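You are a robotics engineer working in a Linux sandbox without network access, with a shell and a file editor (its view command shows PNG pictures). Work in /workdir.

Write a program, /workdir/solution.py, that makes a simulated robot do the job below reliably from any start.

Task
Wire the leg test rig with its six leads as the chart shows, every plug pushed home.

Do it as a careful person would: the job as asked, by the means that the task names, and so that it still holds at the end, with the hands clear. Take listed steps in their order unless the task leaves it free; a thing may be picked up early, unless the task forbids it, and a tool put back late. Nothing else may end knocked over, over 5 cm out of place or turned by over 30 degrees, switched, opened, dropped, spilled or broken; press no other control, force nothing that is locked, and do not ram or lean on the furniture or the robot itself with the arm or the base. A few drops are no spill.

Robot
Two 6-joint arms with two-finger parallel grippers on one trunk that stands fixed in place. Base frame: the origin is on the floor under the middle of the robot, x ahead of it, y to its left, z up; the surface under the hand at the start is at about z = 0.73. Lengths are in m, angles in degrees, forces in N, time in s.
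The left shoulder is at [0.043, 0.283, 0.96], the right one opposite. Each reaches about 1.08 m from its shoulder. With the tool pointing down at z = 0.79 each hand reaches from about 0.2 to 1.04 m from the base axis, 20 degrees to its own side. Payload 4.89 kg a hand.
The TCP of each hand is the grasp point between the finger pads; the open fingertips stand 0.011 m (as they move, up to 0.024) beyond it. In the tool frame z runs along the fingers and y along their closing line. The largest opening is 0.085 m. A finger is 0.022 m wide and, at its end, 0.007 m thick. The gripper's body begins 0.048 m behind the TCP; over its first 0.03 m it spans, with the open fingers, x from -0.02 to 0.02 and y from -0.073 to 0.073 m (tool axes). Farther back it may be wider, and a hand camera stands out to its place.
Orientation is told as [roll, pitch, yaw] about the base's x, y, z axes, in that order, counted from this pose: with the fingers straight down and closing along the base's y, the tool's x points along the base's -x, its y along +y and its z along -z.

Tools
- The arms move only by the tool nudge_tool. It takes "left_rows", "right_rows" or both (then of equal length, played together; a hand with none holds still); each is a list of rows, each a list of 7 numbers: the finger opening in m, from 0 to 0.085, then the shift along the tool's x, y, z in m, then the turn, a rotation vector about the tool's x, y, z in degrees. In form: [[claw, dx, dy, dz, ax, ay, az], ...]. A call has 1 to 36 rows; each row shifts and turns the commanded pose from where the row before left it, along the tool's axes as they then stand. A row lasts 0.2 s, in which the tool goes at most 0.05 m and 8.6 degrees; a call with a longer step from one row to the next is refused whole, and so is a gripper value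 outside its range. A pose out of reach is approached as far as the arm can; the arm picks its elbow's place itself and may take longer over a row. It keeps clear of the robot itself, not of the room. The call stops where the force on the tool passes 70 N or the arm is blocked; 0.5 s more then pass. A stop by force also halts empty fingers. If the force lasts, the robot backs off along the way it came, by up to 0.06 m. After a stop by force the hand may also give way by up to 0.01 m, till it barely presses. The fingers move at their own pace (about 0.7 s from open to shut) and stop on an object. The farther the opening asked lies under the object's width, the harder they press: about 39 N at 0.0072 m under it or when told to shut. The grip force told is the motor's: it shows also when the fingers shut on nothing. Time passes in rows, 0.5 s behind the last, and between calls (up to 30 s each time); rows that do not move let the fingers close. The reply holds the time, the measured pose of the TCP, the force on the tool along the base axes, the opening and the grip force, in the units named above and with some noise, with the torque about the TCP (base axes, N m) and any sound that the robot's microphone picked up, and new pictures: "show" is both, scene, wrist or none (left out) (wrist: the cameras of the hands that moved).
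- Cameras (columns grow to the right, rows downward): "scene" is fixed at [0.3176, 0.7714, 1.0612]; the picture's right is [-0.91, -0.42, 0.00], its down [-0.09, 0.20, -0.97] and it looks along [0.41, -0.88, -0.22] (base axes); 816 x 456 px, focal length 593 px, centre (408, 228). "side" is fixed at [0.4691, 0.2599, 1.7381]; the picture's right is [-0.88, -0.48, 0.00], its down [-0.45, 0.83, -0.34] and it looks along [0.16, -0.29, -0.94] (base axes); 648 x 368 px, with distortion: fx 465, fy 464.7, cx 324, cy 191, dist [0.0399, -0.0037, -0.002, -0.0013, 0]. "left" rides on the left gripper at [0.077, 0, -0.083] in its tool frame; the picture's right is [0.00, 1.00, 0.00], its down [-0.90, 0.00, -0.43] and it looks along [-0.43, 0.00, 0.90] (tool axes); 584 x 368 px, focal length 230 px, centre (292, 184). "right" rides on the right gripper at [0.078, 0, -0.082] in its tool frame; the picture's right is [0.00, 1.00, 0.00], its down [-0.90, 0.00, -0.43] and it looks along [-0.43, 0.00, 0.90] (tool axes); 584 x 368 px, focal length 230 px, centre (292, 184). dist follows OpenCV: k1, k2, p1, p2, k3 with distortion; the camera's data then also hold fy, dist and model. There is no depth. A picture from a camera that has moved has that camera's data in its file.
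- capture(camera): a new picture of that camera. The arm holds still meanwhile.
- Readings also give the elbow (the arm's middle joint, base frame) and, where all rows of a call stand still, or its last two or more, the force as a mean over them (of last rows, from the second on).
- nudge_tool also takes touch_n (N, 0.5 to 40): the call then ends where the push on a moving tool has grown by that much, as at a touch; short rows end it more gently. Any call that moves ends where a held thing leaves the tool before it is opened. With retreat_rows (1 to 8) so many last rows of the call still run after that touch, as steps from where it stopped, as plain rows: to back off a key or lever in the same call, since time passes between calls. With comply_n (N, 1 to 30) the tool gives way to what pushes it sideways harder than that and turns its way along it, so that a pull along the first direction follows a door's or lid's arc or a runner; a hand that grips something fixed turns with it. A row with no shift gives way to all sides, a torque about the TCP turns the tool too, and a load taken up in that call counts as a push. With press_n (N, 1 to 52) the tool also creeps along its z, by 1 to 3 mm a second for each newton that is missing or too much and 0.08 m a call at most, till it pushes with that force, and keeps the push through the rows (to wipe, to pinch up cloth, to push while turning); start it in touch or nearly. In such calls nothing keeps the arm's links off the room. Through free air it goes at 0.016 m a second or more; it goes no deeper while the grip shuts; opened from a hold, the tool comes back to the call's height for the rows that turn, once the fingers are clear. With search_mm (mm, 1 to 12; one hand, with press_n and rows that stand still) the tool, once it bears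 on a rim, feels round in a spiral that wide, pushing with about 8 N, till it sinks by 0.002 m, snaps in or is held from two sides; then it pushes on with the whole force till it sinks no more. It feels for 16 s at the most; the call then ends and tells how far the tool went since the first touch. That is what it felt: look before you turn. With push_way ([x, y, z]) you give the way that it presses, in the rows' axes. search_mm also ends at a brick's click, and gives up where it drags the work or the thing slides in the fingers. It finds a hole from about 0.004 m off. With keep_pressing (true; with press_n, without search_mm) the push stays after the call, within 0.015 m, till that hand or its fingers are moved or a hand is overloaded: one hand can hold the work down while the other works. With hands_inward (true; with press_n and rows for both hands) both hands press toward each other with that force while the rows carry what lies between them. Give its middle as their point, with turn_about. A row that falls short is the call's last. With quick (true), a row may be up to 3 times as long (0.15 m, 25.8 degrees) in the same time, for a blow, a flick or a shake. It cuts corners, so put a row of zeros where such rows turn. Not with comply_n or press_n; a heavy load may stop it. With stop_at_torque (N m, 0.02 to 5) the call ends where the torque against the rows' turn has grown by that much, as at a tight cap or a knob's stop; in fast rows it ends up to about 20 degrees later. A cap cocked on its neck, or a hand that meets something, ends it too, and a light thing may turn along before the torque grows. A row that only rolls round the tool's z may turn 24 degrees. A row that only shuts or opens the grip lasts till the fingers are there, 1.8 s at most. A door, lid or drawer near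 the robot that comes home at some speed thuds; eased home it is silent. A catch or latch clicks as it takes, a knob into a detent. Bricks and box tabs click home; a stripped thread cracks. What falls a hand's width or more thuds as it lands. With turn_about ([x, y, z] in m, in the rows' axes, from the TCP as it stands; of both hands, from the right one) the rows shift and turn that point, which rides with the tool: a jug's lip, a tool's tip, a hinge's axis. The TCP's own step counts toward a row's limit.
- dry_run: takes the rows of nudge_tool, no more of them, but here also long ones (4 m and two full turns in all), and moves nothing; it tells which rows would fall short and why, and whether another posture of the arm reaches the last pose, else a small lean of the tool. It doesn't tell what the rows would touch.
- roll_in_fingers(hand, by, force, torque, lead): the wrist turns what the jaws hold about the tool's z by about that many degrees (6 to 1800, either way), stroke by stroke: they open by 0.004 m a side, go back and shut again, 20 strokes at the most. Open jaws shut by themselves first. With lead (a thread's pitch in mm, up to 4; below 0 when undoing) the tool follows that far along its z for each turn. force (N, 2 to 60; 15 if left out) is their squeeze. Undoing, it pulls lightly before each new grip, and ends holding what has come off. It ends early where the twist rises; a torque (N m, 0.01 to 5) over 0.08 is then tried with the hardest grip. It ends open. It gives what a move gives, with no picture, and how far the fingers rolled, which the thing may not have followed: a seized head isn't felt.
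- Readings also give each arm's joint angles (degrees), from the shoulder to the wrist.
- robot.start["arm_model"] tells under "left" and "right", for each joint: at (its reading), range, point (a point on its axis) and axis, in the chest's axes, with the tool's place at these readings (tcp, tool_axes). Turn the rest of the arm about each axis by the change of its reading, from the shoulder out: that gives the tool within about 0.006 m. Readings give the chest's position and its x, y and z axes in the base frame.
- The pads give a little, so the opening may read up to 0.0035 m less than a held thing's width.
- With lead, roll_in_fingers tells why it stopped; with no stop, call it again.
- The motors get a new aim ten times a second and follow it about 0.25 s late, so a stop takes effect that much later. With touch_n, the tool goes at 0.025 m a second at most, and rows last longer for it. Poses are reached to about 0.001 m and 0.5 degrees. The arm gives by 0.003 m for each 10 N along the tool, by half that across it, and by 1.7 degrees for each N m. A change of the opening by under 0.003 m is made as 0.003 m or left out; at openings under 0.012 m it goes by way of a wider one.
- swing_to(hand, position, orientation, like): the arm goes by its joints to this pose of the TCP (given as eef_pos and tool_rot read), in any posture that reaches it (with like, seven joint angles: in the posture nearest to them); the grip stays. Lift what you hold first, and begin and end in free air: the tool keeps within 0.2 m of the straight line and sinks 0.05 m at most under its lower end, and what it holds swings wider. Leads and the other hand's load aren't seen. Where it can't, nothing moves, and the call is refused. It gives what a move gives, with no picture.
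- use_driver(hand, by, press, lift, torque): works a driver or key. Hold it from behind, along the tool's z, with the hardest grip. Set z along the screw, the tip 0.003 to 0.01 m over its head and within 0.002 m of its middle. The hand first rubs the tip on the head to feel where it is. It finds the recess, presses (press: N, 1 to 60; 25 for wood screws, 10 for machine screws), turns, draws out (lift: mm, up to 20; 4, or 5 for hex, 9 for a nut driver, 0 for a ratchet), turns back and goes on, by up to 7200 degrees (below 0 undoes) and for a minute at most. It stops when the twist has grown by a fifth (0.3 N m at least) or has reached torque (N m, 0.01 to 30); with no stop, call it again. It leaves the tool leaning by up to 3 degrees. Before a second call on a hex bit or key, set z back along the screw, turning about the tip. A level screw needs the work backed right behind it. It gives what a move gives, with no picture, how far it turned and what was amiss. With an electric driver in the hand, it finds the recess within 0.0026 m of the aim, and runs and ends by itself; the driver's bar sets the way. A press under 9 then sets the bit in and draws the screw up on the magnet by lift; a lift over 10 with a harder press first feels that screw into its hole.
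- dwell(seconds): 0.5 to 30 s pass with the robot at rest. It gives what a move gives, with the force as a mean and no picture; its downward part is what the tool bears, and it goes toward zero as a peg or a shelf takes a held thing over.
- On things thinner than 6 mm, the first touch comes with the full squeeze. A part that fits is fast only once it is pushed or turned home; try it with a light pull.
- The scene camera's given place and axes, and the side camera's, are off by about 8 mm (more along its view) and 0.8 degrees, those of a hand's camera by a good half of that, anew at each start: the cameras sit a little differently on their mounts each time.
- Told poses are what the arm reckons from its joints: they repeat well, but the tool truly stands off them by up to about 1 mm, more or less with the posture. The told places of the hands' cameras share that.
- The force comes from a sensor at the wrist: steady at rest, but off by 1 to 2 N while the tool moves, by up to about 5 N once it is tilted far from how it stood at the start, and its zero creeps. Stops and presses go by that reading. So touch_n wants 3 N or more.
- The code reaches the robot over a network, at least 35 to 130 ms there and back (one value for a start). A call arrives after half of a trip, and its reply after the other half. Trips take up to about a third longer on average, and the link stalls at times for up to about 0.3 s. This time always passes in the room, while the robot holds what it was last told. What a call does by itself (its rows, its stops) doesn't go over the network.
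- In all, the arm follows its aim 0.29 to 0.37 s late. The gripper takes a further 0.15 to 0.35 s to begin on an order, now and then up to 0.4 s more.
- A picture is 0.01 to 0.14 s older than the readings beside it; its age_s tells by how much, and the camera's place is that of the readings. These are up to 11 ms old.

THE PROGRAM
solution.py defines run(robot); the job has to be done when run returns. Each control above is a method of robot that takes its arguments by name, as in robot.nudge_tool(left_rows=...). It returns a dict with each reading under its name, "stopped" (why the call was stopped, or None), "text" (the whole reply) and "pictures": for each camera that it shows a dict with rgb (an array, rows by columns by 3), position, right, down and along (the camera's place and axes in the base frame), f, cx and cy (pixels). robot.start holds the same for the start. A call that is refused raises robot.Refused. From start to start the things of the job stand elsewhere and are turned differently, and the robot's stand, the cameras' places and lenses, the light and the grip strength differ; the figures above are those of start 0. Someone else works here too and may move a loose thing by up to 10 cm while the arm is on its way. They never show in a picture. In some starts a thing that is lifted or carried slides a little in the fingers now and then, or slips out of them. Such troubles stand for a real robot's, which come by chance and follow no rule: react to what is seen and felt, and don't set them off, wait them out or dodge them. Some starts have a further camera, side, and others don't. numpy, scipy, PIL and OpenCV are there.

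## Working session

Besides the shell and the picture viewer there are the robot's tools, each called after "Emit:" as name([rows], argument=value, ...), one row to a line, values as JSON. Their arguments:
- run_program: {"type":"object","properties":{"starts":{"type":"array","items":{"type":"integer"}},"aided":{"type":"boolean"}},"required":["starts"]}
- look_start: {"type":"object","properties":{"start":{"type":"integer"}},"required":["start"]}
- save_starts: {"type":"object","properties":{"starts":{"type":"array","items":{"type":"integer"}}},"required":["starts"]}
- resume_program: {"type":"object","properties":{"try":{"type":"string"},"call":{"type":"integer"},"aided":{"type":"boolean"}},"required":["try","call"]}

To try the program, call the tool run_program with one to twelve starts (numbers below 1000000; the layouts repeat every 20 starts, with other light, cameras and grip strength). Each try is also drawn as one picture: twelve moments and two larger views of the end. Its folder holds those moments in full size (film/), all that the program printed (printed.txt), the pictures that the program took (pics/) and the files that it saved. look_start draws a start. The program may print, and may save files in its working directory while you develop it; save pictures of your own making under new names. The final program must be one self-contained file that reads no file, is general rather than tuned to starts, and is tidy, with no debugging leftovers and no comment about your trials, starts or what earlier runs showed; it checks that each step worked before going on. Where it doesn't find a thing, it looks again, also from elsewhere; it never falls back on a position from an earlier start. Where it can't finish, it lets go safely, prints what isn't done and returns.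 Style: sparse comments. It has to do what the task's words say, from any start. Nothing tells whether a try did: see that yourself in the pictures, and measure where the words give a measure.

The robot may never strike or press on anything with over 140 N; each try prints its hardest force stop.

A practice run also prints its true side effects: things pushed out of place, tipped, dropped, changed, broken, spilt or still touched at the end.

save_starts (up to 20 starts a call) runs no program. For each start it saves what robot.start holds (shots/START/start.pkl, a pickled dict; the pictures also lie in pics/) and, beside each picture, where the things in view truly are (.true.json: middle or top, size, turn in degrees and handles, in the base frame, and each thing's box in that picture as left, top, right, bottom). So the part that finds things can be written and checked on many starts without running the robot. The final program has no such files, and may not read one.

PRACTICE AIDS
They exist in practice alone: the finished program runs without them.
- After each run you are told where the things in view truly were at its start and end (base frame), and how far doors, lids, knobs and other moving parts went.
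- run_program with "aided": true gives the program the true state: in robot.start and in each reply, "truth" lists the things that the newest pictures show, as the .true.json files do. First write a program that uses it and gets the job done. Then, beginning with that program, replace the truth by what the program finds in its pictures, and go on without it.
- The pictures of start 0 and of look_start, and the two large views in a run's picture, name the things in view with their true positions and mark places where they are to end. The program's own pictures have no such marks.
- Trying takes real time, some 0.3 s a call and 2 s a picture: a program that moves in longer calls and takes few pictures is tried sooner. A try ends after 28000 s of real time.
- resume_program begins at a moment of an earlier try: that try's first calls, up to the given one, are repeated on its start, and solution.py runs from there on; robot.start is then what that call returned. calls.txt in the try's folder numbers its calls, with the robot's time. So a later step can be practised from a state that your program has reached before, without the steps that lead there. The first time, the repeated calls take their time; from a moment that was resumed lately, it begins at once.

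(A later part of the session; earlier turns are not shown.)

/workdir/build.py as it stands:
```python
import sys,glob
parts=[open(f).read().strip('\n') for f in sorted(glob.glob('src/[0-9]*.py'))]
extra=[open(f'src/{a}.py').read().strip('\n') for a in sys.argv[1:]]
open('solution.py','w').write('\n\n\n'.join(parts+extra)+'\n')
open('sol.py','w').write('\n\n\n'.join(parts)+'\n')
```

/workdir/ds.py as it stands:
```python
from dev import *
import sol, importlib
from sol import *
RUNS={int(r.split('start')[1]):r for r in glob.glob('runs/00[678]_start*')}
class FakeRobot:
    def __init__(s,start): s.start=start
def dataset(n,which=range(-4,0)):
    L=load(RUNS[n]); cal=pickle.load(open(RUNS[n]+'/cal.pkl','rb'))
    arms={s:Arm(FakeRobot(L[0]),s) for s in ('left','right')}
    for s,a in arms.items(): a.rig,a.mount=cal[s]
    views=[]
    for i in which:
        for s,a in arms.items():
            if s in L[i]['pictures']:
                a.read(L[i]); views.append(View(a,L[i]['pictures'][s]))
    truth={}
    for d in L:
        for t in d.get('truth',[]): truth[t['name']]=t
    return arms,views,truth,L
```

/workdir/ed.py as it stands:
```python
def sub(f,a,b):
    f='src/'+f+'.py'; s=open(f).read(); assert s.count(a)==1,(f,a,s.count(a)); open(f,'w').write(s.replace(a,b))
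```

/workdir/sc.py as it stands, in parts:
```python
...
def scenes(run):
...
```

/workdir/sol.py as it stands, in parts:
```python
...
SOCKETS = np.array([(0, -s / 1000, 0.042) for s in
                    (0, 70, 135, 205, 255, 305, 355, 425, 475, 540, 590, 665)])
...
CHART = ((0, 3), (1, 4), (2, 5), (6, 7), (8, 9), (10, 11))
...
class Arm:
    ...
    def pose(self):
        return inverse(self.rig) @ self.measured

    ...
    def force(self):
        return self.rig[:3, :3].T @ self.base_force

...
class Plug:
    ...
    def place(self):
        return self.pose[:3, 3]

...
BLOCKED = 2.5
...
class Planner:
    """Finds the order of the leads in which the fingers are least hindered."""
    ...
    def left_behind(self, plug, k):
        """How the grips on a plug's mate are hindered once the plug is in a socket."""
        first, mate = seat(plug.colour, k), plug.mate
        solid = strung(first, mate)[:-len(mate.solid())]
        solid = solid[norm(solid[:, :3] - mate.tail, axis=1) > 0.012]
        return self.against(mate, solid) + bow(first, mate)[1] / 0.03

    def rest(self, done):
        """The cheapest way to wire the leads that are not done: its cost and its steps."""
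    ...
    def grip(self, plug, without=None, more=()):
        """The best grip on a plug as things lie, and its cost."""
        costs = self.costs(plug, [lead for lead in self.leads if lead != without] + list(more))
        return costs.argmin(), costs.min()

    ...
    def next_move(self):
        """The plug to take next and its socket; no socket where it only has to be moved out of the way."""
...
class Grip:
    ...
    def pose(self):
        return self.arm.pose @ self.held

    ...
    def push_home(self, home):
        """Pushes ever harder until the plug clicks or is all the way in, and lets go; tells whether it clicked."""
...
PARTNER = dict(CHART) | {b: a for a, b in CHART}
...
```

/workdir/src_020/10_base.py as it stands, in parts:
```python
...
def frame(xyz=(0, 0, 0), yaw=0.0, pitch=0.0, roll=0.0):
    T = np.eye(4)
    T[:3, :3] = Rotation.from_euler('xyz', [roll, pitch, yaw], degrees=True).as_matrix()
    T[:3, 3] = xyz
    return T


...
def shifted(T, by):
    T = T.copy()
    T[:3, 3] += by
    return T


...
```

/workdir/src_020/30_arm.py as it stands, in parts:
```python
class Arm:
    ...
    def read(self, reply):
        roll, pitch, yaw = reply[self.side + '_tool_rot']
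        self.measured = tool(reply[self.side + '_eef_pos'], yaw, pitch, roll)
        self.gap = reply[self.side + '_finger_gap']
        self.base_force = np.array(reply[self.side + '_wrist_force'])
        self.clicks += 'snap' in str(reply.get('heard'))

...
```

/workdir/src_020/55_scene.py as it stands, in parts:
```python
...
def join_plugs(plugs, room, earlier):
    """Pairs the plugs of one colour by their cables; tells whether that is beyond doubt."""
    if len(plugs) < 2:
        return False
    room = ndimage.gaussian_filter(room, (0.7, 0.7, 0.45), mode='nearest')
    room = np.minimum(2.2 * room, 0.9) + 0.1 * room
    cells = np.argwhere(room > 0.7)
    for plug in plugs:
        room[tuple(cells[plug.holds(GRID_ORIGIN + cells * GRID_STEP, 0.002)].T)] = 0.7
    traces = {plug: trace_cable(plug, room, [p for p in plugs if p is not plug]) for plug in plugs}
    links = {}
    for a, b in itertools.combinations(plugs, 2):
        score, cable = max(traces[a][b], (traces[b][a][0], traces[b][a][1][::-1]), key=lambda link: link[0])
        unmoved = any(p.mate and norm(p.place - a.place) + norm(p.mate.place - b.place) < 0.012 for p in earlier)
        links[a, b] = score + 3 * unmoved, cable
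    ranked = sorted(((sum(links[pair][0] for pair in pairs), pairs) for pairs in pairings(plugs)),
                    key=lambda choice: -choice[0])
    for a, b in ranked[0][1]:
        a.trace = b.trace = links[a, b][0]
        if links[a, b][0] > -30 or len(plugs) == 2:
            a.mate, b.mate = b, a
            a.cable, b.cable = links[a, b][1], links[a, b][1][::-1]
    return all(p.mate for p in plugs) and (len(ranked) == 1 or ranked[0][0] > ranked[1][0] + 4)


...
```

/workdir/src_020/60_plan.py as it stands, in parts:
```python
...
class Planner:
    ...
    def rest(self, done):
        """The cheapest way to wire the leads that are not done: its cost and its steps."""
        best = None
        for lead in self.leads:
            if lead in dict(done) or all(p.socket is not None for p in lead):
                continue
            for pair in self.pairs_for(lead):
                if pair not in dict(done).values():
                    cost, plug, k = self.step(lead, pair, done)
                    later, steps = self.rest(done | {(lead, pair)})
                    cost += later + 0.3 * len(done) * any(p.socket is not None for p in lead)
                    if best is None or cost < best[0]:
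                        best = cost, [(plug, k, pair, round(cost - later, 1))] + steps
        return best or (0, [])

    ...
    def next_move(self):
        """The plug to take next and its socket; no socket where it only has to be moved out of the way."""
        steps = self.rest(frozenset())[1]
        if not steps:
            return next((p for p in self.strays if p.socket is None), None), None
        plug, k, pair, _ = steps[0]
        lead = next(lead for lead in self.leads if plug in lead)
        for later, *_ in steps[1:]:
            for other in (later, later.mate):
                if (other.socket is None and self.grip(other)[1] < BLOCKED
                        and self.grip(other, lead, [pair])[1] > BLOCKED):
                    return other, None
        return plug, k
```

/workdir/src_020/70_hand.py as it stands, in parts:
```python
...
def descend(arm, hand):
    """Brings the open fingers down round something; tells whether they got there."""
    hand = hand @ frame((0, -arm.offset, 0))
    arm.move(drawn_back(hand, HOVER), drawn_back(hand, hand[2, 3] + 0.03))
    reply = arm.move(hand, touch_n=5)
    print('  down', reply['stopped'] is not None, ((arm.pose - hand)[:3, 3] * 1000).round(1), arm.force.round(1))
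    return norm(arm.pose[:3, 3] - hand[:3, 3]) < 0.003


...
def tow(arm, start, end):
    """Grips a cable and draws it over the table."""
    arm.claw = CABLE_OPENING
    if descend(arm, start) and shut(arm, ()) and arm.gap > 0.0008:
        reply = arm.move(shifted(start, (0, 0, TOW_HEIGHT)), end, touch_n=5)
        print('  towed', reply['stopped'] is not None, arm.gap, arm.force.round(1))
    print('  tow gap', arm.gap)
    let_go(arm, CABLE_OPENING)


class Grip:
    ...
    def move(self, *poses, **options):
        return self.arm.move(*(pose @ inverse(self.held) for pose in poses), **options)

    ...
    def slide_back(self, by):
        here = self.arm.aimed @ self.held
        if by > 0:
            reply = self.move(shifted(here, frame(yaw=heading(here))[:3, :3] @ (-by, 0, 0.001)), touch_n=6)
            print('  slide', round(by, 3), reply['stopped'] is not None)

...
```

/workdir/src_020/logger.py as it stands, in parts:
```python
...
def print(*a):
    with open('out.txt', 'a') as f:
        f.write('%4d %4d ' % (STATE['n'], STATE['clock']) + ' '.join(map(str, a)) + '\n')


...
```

View /workdir/v/a.png

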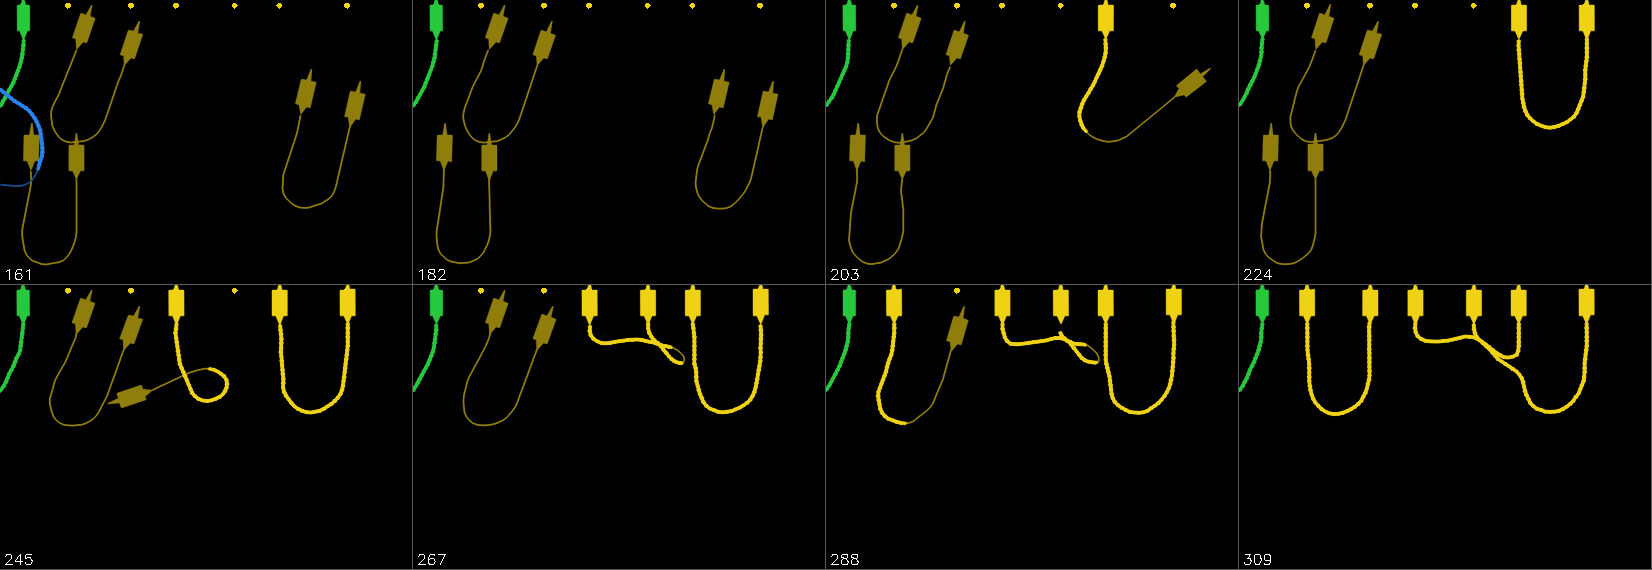

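```bash
cd /workdir && cp sol.py sol_old.py && python3 - <<'E'
from ed import sub
sub('80_run','''PARTNER = dict(CHART) | {b: a for a, b in CHART}
MOST_MOVES = 45''','''MOST_MOVES = 70''')
sub('10_base','''BOXES = ((-0.03''','''PARTNER = dict(CHART) | {b: a for a, b in CHART}
BOXES = ((-0.03''')
sub('60_plan','''self.left_behind(plug, k)).min(), 2 * BLOCKED)
''','''self.left_behind(plug, k)).min(), 2 * BLOCKED)
                past_mate = (plug.mate.place - SOCKETS[k])[1] * np.sign(PARTNER[k] - k)
                way += np.interp(past_mate, (0, 0.07), (0, 4))
''')
sub('55_scene','''        links[a, b] = score + 3 * unmoved, cable
''','''        links[a, b] = score + unmoved * (3 if None in (a.socket, b.socket) else 12), cable
''')
sub('80_run','''                self.pushes[k] = int(hold.push_home(home))
''','''                self.pushes[k] = int(hold.push_home(home))
                plug.pose = home
''')
sub('70_hand','''            if arm.clicks > clicks or reply['stopped'] or beyond > 0.005 and self.pose[0, 3] > home[0, 3]:
''','''            all_in = beyond > 0.005 and self.pose[0, 3] > home[0, 3]
            if arm.clicks > clicks or all_in or reply['stopped'] or arm.force[0] < -30:
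''')
E
python3 build.py logger
cat > t29.py <<'E'
# compare next moves of the old and new planner on logged scenes
from sc import *
import sol,sol_old
from multiprocessing import Pool
def one(d):
    out=[]
    for s in scenes(d):
        r=[]
        for M in (sol_old,sol):
            P=[M.Plug(q.colour,q.pose,q.match,q.socket) for q in s['plugs']]
            for p,q in zip(P,s['plugs']): p.cable=q.cable; p.mate=q.mate and P[s['plugs'].index(q.mate)]
            pl=M.Planner(P,set(),[]); p,k=pl.next_move()
            r.append(p and ('RBGY'[p.colour],round(p.place[1]*1000),p.mate and round(p.mate.place[1]*1000),k,round(float(pl.grip(p)[1]),1),round(float(pl.rest(frozenset())[0]),1)))
        if r[0] and r[0][:4]!=r[1][:4]: out.append((d[5:],s['n'],*r))
    return out
cv2.setNumThreads(1)
with Pool(2) as p:
    for o in sum(p.map(one,sorted(glob.glob('runs/016*')+glob.glob('runs/017_start9[0-8]')+glob.glob('runs/017_start89')+glob.glob('runs/020_start1[13][49]'))),[]): print(*o)
E
time python3 t29.py
```

```text
017_start94 206 ('Y', -372, -425, 8, 0.2, 2.0) ('Y', -425, -372, 9, 0.0, 2.0)
017_start94 224 ('Y', -372, -425, 8, 0.2, 2.0) ('Y', -425, -372, 9, 0.0, 2.0)
020_start114 224 ('Y', -315, -364, 8, 0.0, 2.0) ('Y', -426, -373, 9, 0.0, 2.0)
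real	0m28.112s
user	0m53.445s
sys	0m0.130s
```

```bash
cd /workdir && cp -r src src_debug && python3 - <<'E'
import re
from ed import sub
for f in ('70_hand','80_run'):
    s=open(f'src/{f}.py').read()
    s=re.sub(r"^ +(if self\.roll: )?print\('(  |MOVE|MEND|scene).*?\)\n(?= *[a-z#@]|\n)", '', s, flags=re.M|re.S)
    open(f'src/{f}.py','w').write(s)
sub('70_hand',"    reply = arm.move(hand, touch_n=5)\n","    arm.move(hand, touch_n=5)\n")
sub('70_hand',"        reply = arm.move(shifted(start, (0, 0, TOW","        arm.move(shifted(start, (0, 0, TOW")
sub('70_hand',"            reply = self.move(shifted(here, frame(yaw","            self.move(shifted(here, frame(yaw")
sub('55_scene',"        a.trace = b.trace = links[a, b][0]\n","")
sub('60_plan',"[(plug, k, pair, round(cost - later, 1))]","[(plug, k, pair)]")
sub('60_plan',"plug, k, pair, _ = steps[0]","plug, k, pair = steps[0]")
sub('60_plan',"for later, *_ in steps[1:]:","for later, _, _ in steps[1:]:")
E
diff <(grep -v "^ *print(\|self.roll: print" src_debug/70_hand.py) src/70_hand.py; diff <(grep -v "^ *print('\(  \|MOVE\|MEND\|scene\)" src_debug/80_run.py) src/80_run.py; grep -n "print" src/[0-9]*.py | cut -c1-120; cat src/70_hand.py | sed -n 25,215p
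```

```text
20c20
<     reply = arm.move(hand, touch_n=5)
---
>     arm.move(hand, touch_n=5)
44c44
<         reply = arm.move(shifted(start, (0, 0, TOW_HEIGHT)), end, touch_n=5)
---
>         arm.move(shifted(start, (0, 0, TOW_HEIGHT)), end, touch_n=5)
124d123
<               'y', (now[1, 3] * 1000).round(2), round(self.arm.offset * 1000, 2))
137c136
<             reply = self.move(shifted(here, frame(yaw=heading(here))[:3, :3] @ (-by, 0, 0.001)), touch_n=6)
---
>             self.move(shifted(here, frame(yaw=heading(here))[:3, :3] @ (-by, 0, 0.001)), touch_n=6)
49d48
<               ['%s%d:%.1f' % ('RBGY'[p.colour], k, c) for p, k, _, c in planner.rest(frozenset())[1]])
src/80_run.py:91:            print('Not done: the rig and its sockets were not found; no lead is wired.')
src/80_run.py:96:        print(f'A move was refused: {refusal}')
src/80_run.py:101:        print(f'Not done: the {COLOURS[SOCKET_COLOUR[a]]} lead from {SOCKET_NAMES[a]} to {SOCKET_NAMES
    """Shuts the fingers step by step; gives up if they wedge the hand upward on a thing that lies askew."""
    level = arm.pose[2, 3]
    for opening in (*openings, 0):
        arm.claw = opening
        if arm.move()['stopped'] or arm.pose[2, 3] > level + 0.002:
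            return False
    return True


def let_go(arm, opening):
    arm.claw = opening
    arm.move()
    arm.move(drawn_back(arm.aimed, max(HOVER, arm.aimed[2, 3])))


def tow(arm, start, end):
    """Grips a cable and draws it over the table."""
    arm.claw = CABLE_OPENING
    if descend(arm, start) and shut(arm, ()) and arm.gap > 0.0008:
        arm.move(shifted(start, (0, 0, TOW_HEIGHT)), end, touch_n=5)
    let_go(arm, CABLE_OPENING)


class Grip:
    """One plug in one hand, from taking it to letting it go."""

    def __init__(self, arm, plug, grip):
        self.arm, self.plug, self.colour, self.grip = arm, plug, plug.colour, grip
        self.opening = WIDE[plug.colour] + GRIPS[grip, 2]
        self.held = self.seen = None
        self.seen_rolls = []

    @property
    def square(self):
        return -0.0013 < self.arm.gap - WIDE[self.colour] < 0.0018

    @property
    def roll(self):
        """How far the plug is rolled between the fingers: their gap tells the amount, the pictures the way."""
        excess = self.arm.gap - WIDE[self.colour]
        if self.colour != YELLOW or excess < 0.00025:
            return 0
        return np.copysign(excess / 0.00019, sum(self.seen_rolls))

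    @property
    def holding(self):
        # A bus plug may also be held on its side or across its edges.
        return self.square or self.colour == YELLOW and THICK - 0.0013 < self.arm.gap < np.hypot(WIDE[YELLOW], THICK)

    @property
    def pose(self):
        return self.arm.pose @ self.held

    def move(self, *poses, **options):
        return self.arm.move(*(pose @ inverse(self.held) for pose in poses), **options)

    def take(self):
        """Looks whether the plug is still there and shuts the fingers on it."""
        arm, pose = self.arm, self.plug.pose
        arm.claw = self.opening
        view = arm.look(drawn_back(grip_poses(pose)[self.grip], HOVER))
        if self.plug.socket is None:
            pose, match = fit_plug(self.colour, flattened(pose), [view], (0.003, 0.003, 0.0003, 0.01, 0.01, 0.1))
            if match < 0.25 or norm(pose[:3, 3] - self.plug.place) > 0.006:
                return False
            pose = flattened(pose)
        else:
            pose = frame((pose[0, 3], *SOCKETS[self.plug.socket, 1:]))
        if descend(arm, grip_poses(pose)[self.grip]) and shut(arm, WIDE[self.colour] + np.array([0.002, -0.002])):
            view = arm.look()
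            if self.holding:
                self.find_in_hand(view, pose)
                return True
        let_go(arm, self.opening)
        return False

    def find_in_hand(self, view, pose):
        # The fingers have centred the plug and set it square; its place along them is open.
        local = inverse(view.hand) @ pose
        self.held = frame((local[0, 3], self.arm.offset, local[2, 3]),
                          pitch=np.degrees(np.arctan2(-local[2, 0], local[0, 0])))
        pose, match = fit_plug(self.colour, view.hand @ self.held, [view], (0.002, 0.001, 0.0001, 0.002, 0.002, 0.002))
        self.held = self.held @ frame(((inverse(view.hand @ self.held) @ pose)[0, 3], 0, 0))
        self.seen = self.sight(view, self.held)[0]

    def sight(self, view, guess):
        pose, match = fit_plug(self.colour, view.hand @ guess, [view], (0.0015, 0.001, 0.0015, 0.003, 0.06, 0.003))
        local = inverse(view.hand) @ pose
        rolled = fit_plug(self.colour, pose, [view], (0.002, 0.001, 0.001, 0.2, 0.01, 0.01))[0]
        self.seen_rolls.append((inverse(pose) @ rolled)[2, 1])
        if match > 0.45:
            self.arm.offsets.append(local[1, 3])
            self.held[1, 3] = self.arm.offset
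        return local, match

    def has_slid(self, view):
        now, match = self.sight(view, self.seen)
        points = plug_parts(self.colour)[0]
        before, after = (view.project(apply(view.hand @ held, points)) for held in (self.seen, now))
        return match < 0.3 or abs(after - before)[:, 1].max() > 3.5

    def has_hooked(self, view):
        """Whether a cable of another colour lies across the front of the plug."""
        over = lattice(np.linspace(0.008, BODY / 2 + PIN[self.colour], 12), (-0.003, 0, 0.003), (0.004, 0.007))
        uv = view.project(apply(view.hand @ self.held, over)[None])
        shares = [(sample(view.colours[c], uv) > 0.6).mean() for c in range(4) if c != self.colour]
        return max(shares) > 0.08

    def slide_back(self, by):
        here = self.arm.aimed @ self.held
        if by > 0:
            self.move(shifted(here, frame(yaw=heading(here))[:3, :3] @ (-by, 0, 0.001)), touch_n=6)

    def carry(self, goal):
        """Lifts the plug over all else to a pose; stops if its cable pulls or the plug is lost."""
        here = self.arm.aimed @ self.held
        if here[0, 3] > -0.03 and here[2, 3] > 0.03:
            self.move(shifted(here, (-0.036 - here[0, 3], 0, 0)), step=0.003, touch_n=25)
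        start = self.arm.aimed
        lifted = drawn_back(start, start[2, 3] + max(CARRY - (start @ self.held)[2, 3], 0)) @ self.held
        clear = shifted(lifted, (min(0, -0.04 - lifted[0, 3]), 0, 0))
        reply = self.move(lifted, clear, shifted(goal, (0, 0, CARRY - goal[2, 3])), goal, touch_n=6.5)
        return not reply['stopped'] and self.holding

    def put_down(self, goal):
        """Lays the plug flat on the table, or on what lies there, and lets go; tells whether it got to the goal."""
        if not self.square:
            goal, self.opening = shifted(goal, (0, 0, 0.01)) @ frame(roll=next(self.arm.leans)), self.arm.gap + 0.008
        arrived = self.holding and self.carry(shifted(goal, (0, 0, 0.02)))
        if self.holding:
            here = self.arm.aimed
            lowest = 0.0015 + abs(here[2, :3]) @ (0.011, self.opening / 2 + 0.0075, finger_reach(THICK))
            self.arm.move(shifted(here, (0, 0, lowest - here[2, 3])), touch_n=4)
        let_go(self.arm, self.opening)
        return arrived

    def socket_shift(self, view, k):
        """How far the socket, seen between the fingers, lies to the side of where it is expected."""
        pin = lattice((0, BODY / 2 + PIN[self.colour]), (-0.006, 0.006), (-0.004, 0.004))
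        parts = [apply(view.hand, p) for p in gripper_parts(view.gap)[:2]] + [apply(view.hand @ self.held, pin)]
        score = socket_match(view, k, 0.003, view.cover(parts))
        shift, match = (np.zeros(3), 0) if score is None else peak(score)
        return shift[1] if match > 0.7 else 0

    def insert(self, k):
        """Takes the plug to a socket and feels its pin in; gives the pose at which it would be home."""
        home, pin = seat(self.colour, k).pose, PIN[self.colour]
        eye = apply(inverse(self.held), (0.077, 0, -0.083))
        if not self.carry(shifted(home, (-pin - 0.002 - 0.01 * (0.027 - eye[0]) / eye[2], 0, 0))):
            return None
        view = self.arm.look()
        if not self.square or self.has_slid(view) or self.has_hooked(view):
            return None
        side = self.socket_shift(view, k)
        for dy, dz, way in ((0, 0, 1), (0.0012, 0, 1), (-0.0012, 0, 1), (0, 0, -1), (0, 0.002, 1), (0, -0.002, 1)):
            aim = shifted(home, (0, side + dy, dz)) @ frame(roll=-way * self.roll)
            ready = shifted(aim, (-pin - 0.004, 0, 0))
            self.move(ready)
            reply = self.move(shifted(aim, (-0.003, 0, 0)), step=0.0015, touch_n=10)
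            if not self.square:
                return None
            if not reply['stopped'] or aim[0, 3] - self.pose[0, 3] < max(pin - 0.0035, 0.0075):
                return aim
            self.move(ready)
        return None

    def push_home(self, home):
        """Pushes ever harder until the plug clicks or is all the way in, and lets go; tells whether it clicked."""
        arm, clicks = self.arm, self.arm.clicks
        for beyond in (0.0035, 0.006, 0.0085):
            reply = self.move(shifted(home, (beyond, 0, 0)), step=0.0012, rest=1, touch_n=32)
            all_in = beyond > 0.005 and self.pose[0, 3] > home[0, 3]
            if arm.clicks > clicks or all_in or reply['stopped'] or arm.force[0] < -30:
                break
        arm.move(shifted(arm.pose, (0.001, 0, 0)))
        let_go(arm, self.opening)
        return arm.clicks > clicks
```

```bash
cd /workdir && ls && wc -l src/*.py && cat build.py
```

```text
ba0.py
base.py
build.py
dev.py
ds.py
ed.py
keep
mkexp.py
mont.py
pics
pv.py
runs
sc.py
seated.npy
shots
sol.py
sol_old.py
solution.py
src
src_009
src_011
src_012
src_016
src_020
src_debug
start0
summ.py
t1.py
t10.py
t11.py
t12.py
t13.py
t14.py
t15.py
t16.py
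t17.py
t18.py
t19.py
t2.py
t20.py
t21.py
t22.py
t23.py
t24.py
t25.py
t26.py
t27.py
t28.py
t29.py
t3.py
t4.py
t5.py
t6.py
t7.py
t8.py
t9.py
v
  111 src/10_base.py
   65 src/20_view.py
   92 src/30_arm.py
  165 src/40_rig.py
   91 src/50_plug.py
  250 src/55_scene.py
  269 src/60_plan.py
  201 src/70_hand.py
  101 src/80_run.py
    9 src/cal.py
   13 src/collect.py
   42 src/exp1.py
   40 src/faults.py
   39 src/faults2.py
   20 src/faults3.py
   58 src/logger.py
 1566 total
import sys,glob
parts=[open(f).read().strip('\n') for f in sorted(glob.glob('src/[0-9]*.py'))]
extra=[open(f'src/{a}.py').read().strip('\n') for a in sys.argv[1:]]
open('solution.py','w').write('\n\n\n'.join(parts+extra)+'\n')
open('sol.py','w').write('\n\n\n'.join(parts)+'\n')
```

```bash
cd /workdir && cat src/0*.py src/1*.py src/2*.py
```

```text
"""Wires the leg test rig.

All planning is done in the rig's frame: the origin lies on the table under the
battery's socket, x points into the rig, y to its left and z up.
"""
import itertools
from collections import Counter
from functools import cache, cached_property

import cv2
import numpy as np
from scipy import ndimage
from scipy.optimize import least_squares
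from scipy.spatial import cKDTree
from scipy.spatial.transform import Rotation

TABLE_Z = 0.73
RED, BLUE, GREEN, YELLOW = range(4)
COLOURS = ('red', 'blue', 'green', 'yellow')

SOCKET_NAMES = ('BATTERY OUT', 'FOOT OUT', 'TILT OUT', 'POWER', 'FOOT', 'TILT', 'BUS',
                'HIP IN', 'HIP OUT', 'KNEE IN', 'KNEE OUT', 'ANKLE IN')
SOCKETS = np.array([(0, -s / 1000, 0.042) for s in
                    (0, 70, 135, 205, 255, 305, 355, 425, 475, 540, 590, 665)])
SOCKET_COLOUR = (RED, BLUE, GREEN) * 2 + (YELLOW,) * 6
CHART = ((0, 3), (1, 4), (2, 5), (6, 7), (8, 9), (10, 11))
PARTNER = dict(CHART) | {b: a for a, b in CHART}
BOXES = ((-0.03, 0.03), (-0.095, -0.045), (-0.16, -0.11), (-0.385, -0.175),
         (-0.5, -0.4), (-0.615, -0.515), (-0.7, -0.63))
BOARD_TOP, BOX_TOP = 0.012, 0.072
RIG_LEFT, RIG_RIGHT = 0.031, -0.701

FINGERS_DOWN = np.diag([-1.0, 1.0, -1.0])


def frame(xyz=(0, 0, 0), yaw=0.0, pitch=0.0, roll=0.0):
    T = np.eye(4)
    T[:3, :3] = Rotation.from_euler('xyz', [roll, pitch, yaw], degrees=True).as_matrix()
    T[:3, 3] = xyz
    return T


def tool(xyz=(0, 0, 0), yaw=0.0, pitch=0.0, roll=0.0):
    T = frame(xyz, yaw, pitch, roll)
    T[:3, :3] = T[:3, :3] @ FINGERS_DOWN
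    return T


def twist(v):
    T = np.eye(4)
    T[:3, :3] = Rotation.from_rotvec(v[3:6]).as_matrix()
    T[:3, 3] = v[:3]
    return T


def shifted(T, by):
    T = T.copy()
    T[:3, 3] += by
    return T


def heading(pose):
    return np.degrees(np.arctan2(pose[1, 0], pose[0, 0]))


def apply(T, points):
    return np.asarray(points) @ T[:3, :3].T + T[:3, 3]


inverse = np.linalg.inv
norm = np.linalg.norm


def lattice(*axes):
    return np.stack(np.meshgrid(*axes, indexing='ij'), -1).reshape(-1, len(axes))


def sample(image, uv, smooth=cv2.INTER_LINEAR):
    """Reads an image at a 2-d array of (column, row) places; zero outside."""
    return cv2.remap(image, np.ascontiguousarray(uv, np.float32), None, smooth)


def box_corners(box):
    return lattice((0, 0.062), box, (BOARD_TOP, BOX_TOP))


def finger_reach(gap):
    return np.sqrt(0.0575 ** 2 - (gap / 2 - 0.0055) ** 2) - 0.033


def gripper_parts(gap):
    """Corners of the gripper's convex parts in the tool frame."""
    y, z = gap / 2, finger_reach(gap)
    knuckle, heel = (y + 0.0077, z - 0.0445), (y + 0.0257, z - 0.051)
    crank = (0.0552 + 0.08 * gap, -0.0635 - 0.28 * gap)

    def link(a, b, radius=0.007):
        return [(p[0] + radius * np.cos(t), p[1] + radius * np.sin(t))
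                for p in (a, b) for t in np.arange(8) * np.pi / 4]

    outlines = [(0.011, [(y, z), (y + 0.0075, z), (y + 0.0135, z - 0.02),
                         (y + 0.0135, z - 0.0375), (y, z - 0.0375)]),
                (0.0135, link(knuckle, heel)),
                (0.0135, link(heel, crank)),
                (0.0135, link(crank, (0.0306, -0.0835))),
                (0.0195, link(knuckle, (0.0132, -0.0775)))]
    parts = [np.array([(x, side * v, w) for x in (-half, half) for v, w in outline])
             for half, outline in outlines for side in (1, -1)]
    parts.append(np.concatenate([lattice((-0.02, 0.02), (-0.03, 0.03), (-0.062,)),
                                 lattice((-0.03, 0.03), (-0.042, 0.042), (-0.08,))]))
    return parts
def colour_strengths(rgb, free):
    """How strongly each pixel shows each lead colour: from 0 (grey) to 1, and as plain chroma."""
    image = cv2.GaussianBlur(rgb.astype(np.float32), (0, 0), 0.5)
    plain = image[free][::7]
    plain = plain[(plain.max(1) < 245) & (plain.min(1) > 12)]
    if len(plain) > 100:
        image /= np.median(plain / plain.mean(1, keepdims=True), axis=0)
    r, g, b = np.moveaxis(image, -1, 0)
    chroma = np.stack([(r - np.maximum(g, b)) / 0.72, (b - (r + g) / 2) / 0.58,
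                       (g - (r + b) / 2) / 0.62, ((r + g) / 2 - b) / 0.75])
    strengths = chroma / (image.max(2) + 6)
    hue = cv2.cvtColor(image, cv2.COLOR_RGB2HSV)[..., 0]
    for c, (middle, width) in enumerate(((0, 22), (220, 35), (130, 45), (48, 24))):
        strengths[c] *= abs((hue - middle + 180) % 360 - 180) < width
    return np.clip(strengths, 0, 1), np.maximum(chroma, 0)


class View:
    """A picture of a hand's camera."""

    def __init__(self, arm, picture):
        self.arm, self.rgb = arm, picture['rgb']
        self.told = np.eye(4)
        self.told[:3] = np.stack([picture[k] for k in ('right', 'down', 'along', 'position')], 1)
        self.f, self.centre = picture['f'], np.array([picture['cx'], picture['cy']])
        self.size = np.array(self.rgb.shape[1::-1])
        self.hand, self.gap = arm.pose, arm.gap
        self.refresh()
        self.free = self.cover([apply(self.hand, p) for p in gripper_parts(self.gap)], 3) == 0
        self.colours, self.chroma = colour_strengths(self.rgb, self.free)

    def refresh(self):
        self.camera = inverse(self.arm.rig) @ self.told @ twist(self.arm.mount)
        self.to_camera = inverse(self.camera)

    def project(self, points, to_camera=None):
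        p = apply(self.to_camera if to_camera is None else to_camera, points)
        return self.centre + self.f * p[..., :2] / np.maximum(p[..., 2:], 0.005)

    def cover(self, parts, margin=0):
        mask = np.zeros(self.rgb.shape[:2], np.uint8)
        for part in parts:
            if apply(self.to_camera, part)[:, 2].max() > 0.005:
                hull = cv2.convexHull(np.round(self.project(part) * 4).astype(np.int32))
                cv2.fillConvexPoly(mask, hull, 1, shift=2)
        return cv2.dilate(mask, np.ones((2 * margin + 1,) * 2, np.uint8))

    @cached_property
    def leads(self):
        """For each colour, where a lead shows and where one could show."""
        free = self.free
        if self.gap < 0.02:
            free = free | (self.cover([apply(self.hand, lattice((-0.03, 0.03), (-0.012, 0.012), (0, 0.03)))]) > 0)
        shown, known = self.colours.copy(), np.stack([free] * 4).astype(np.float32)
        board = self.cover([lattice((-0.005, 0.07), (y, y + 0.1), (0, BOARD_TOP))
                            for y in np.arange(RIG_RIGHT - 0.035, RIG_LEFT, 0.1)], 1) > 0
        shown[YELLOW, board] = np.clip((shown[YELLOW, board] - 0.55) / 0.4, 0, 1)
        others = [np.delete(shown, c, 0).max(0) for c in range(4)]
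        rig = self.cover([box_corners(box) for box in BOXES], 2)
        for c in range(4):
            hidden = cv2.dilate(np.uint8(others[c] > 0.4) & ~rig, np.ones((3, 3), np.uint8))
            known[c] *= (hidden == 0) | (shown[c] > 0.5)
            if c != YELLOW:
                known[c] *= 1 - self.cover([box_corners(BOXES[c])], 2)
        return shown, knowncat: 'src/0*.py': No such file or directory
```

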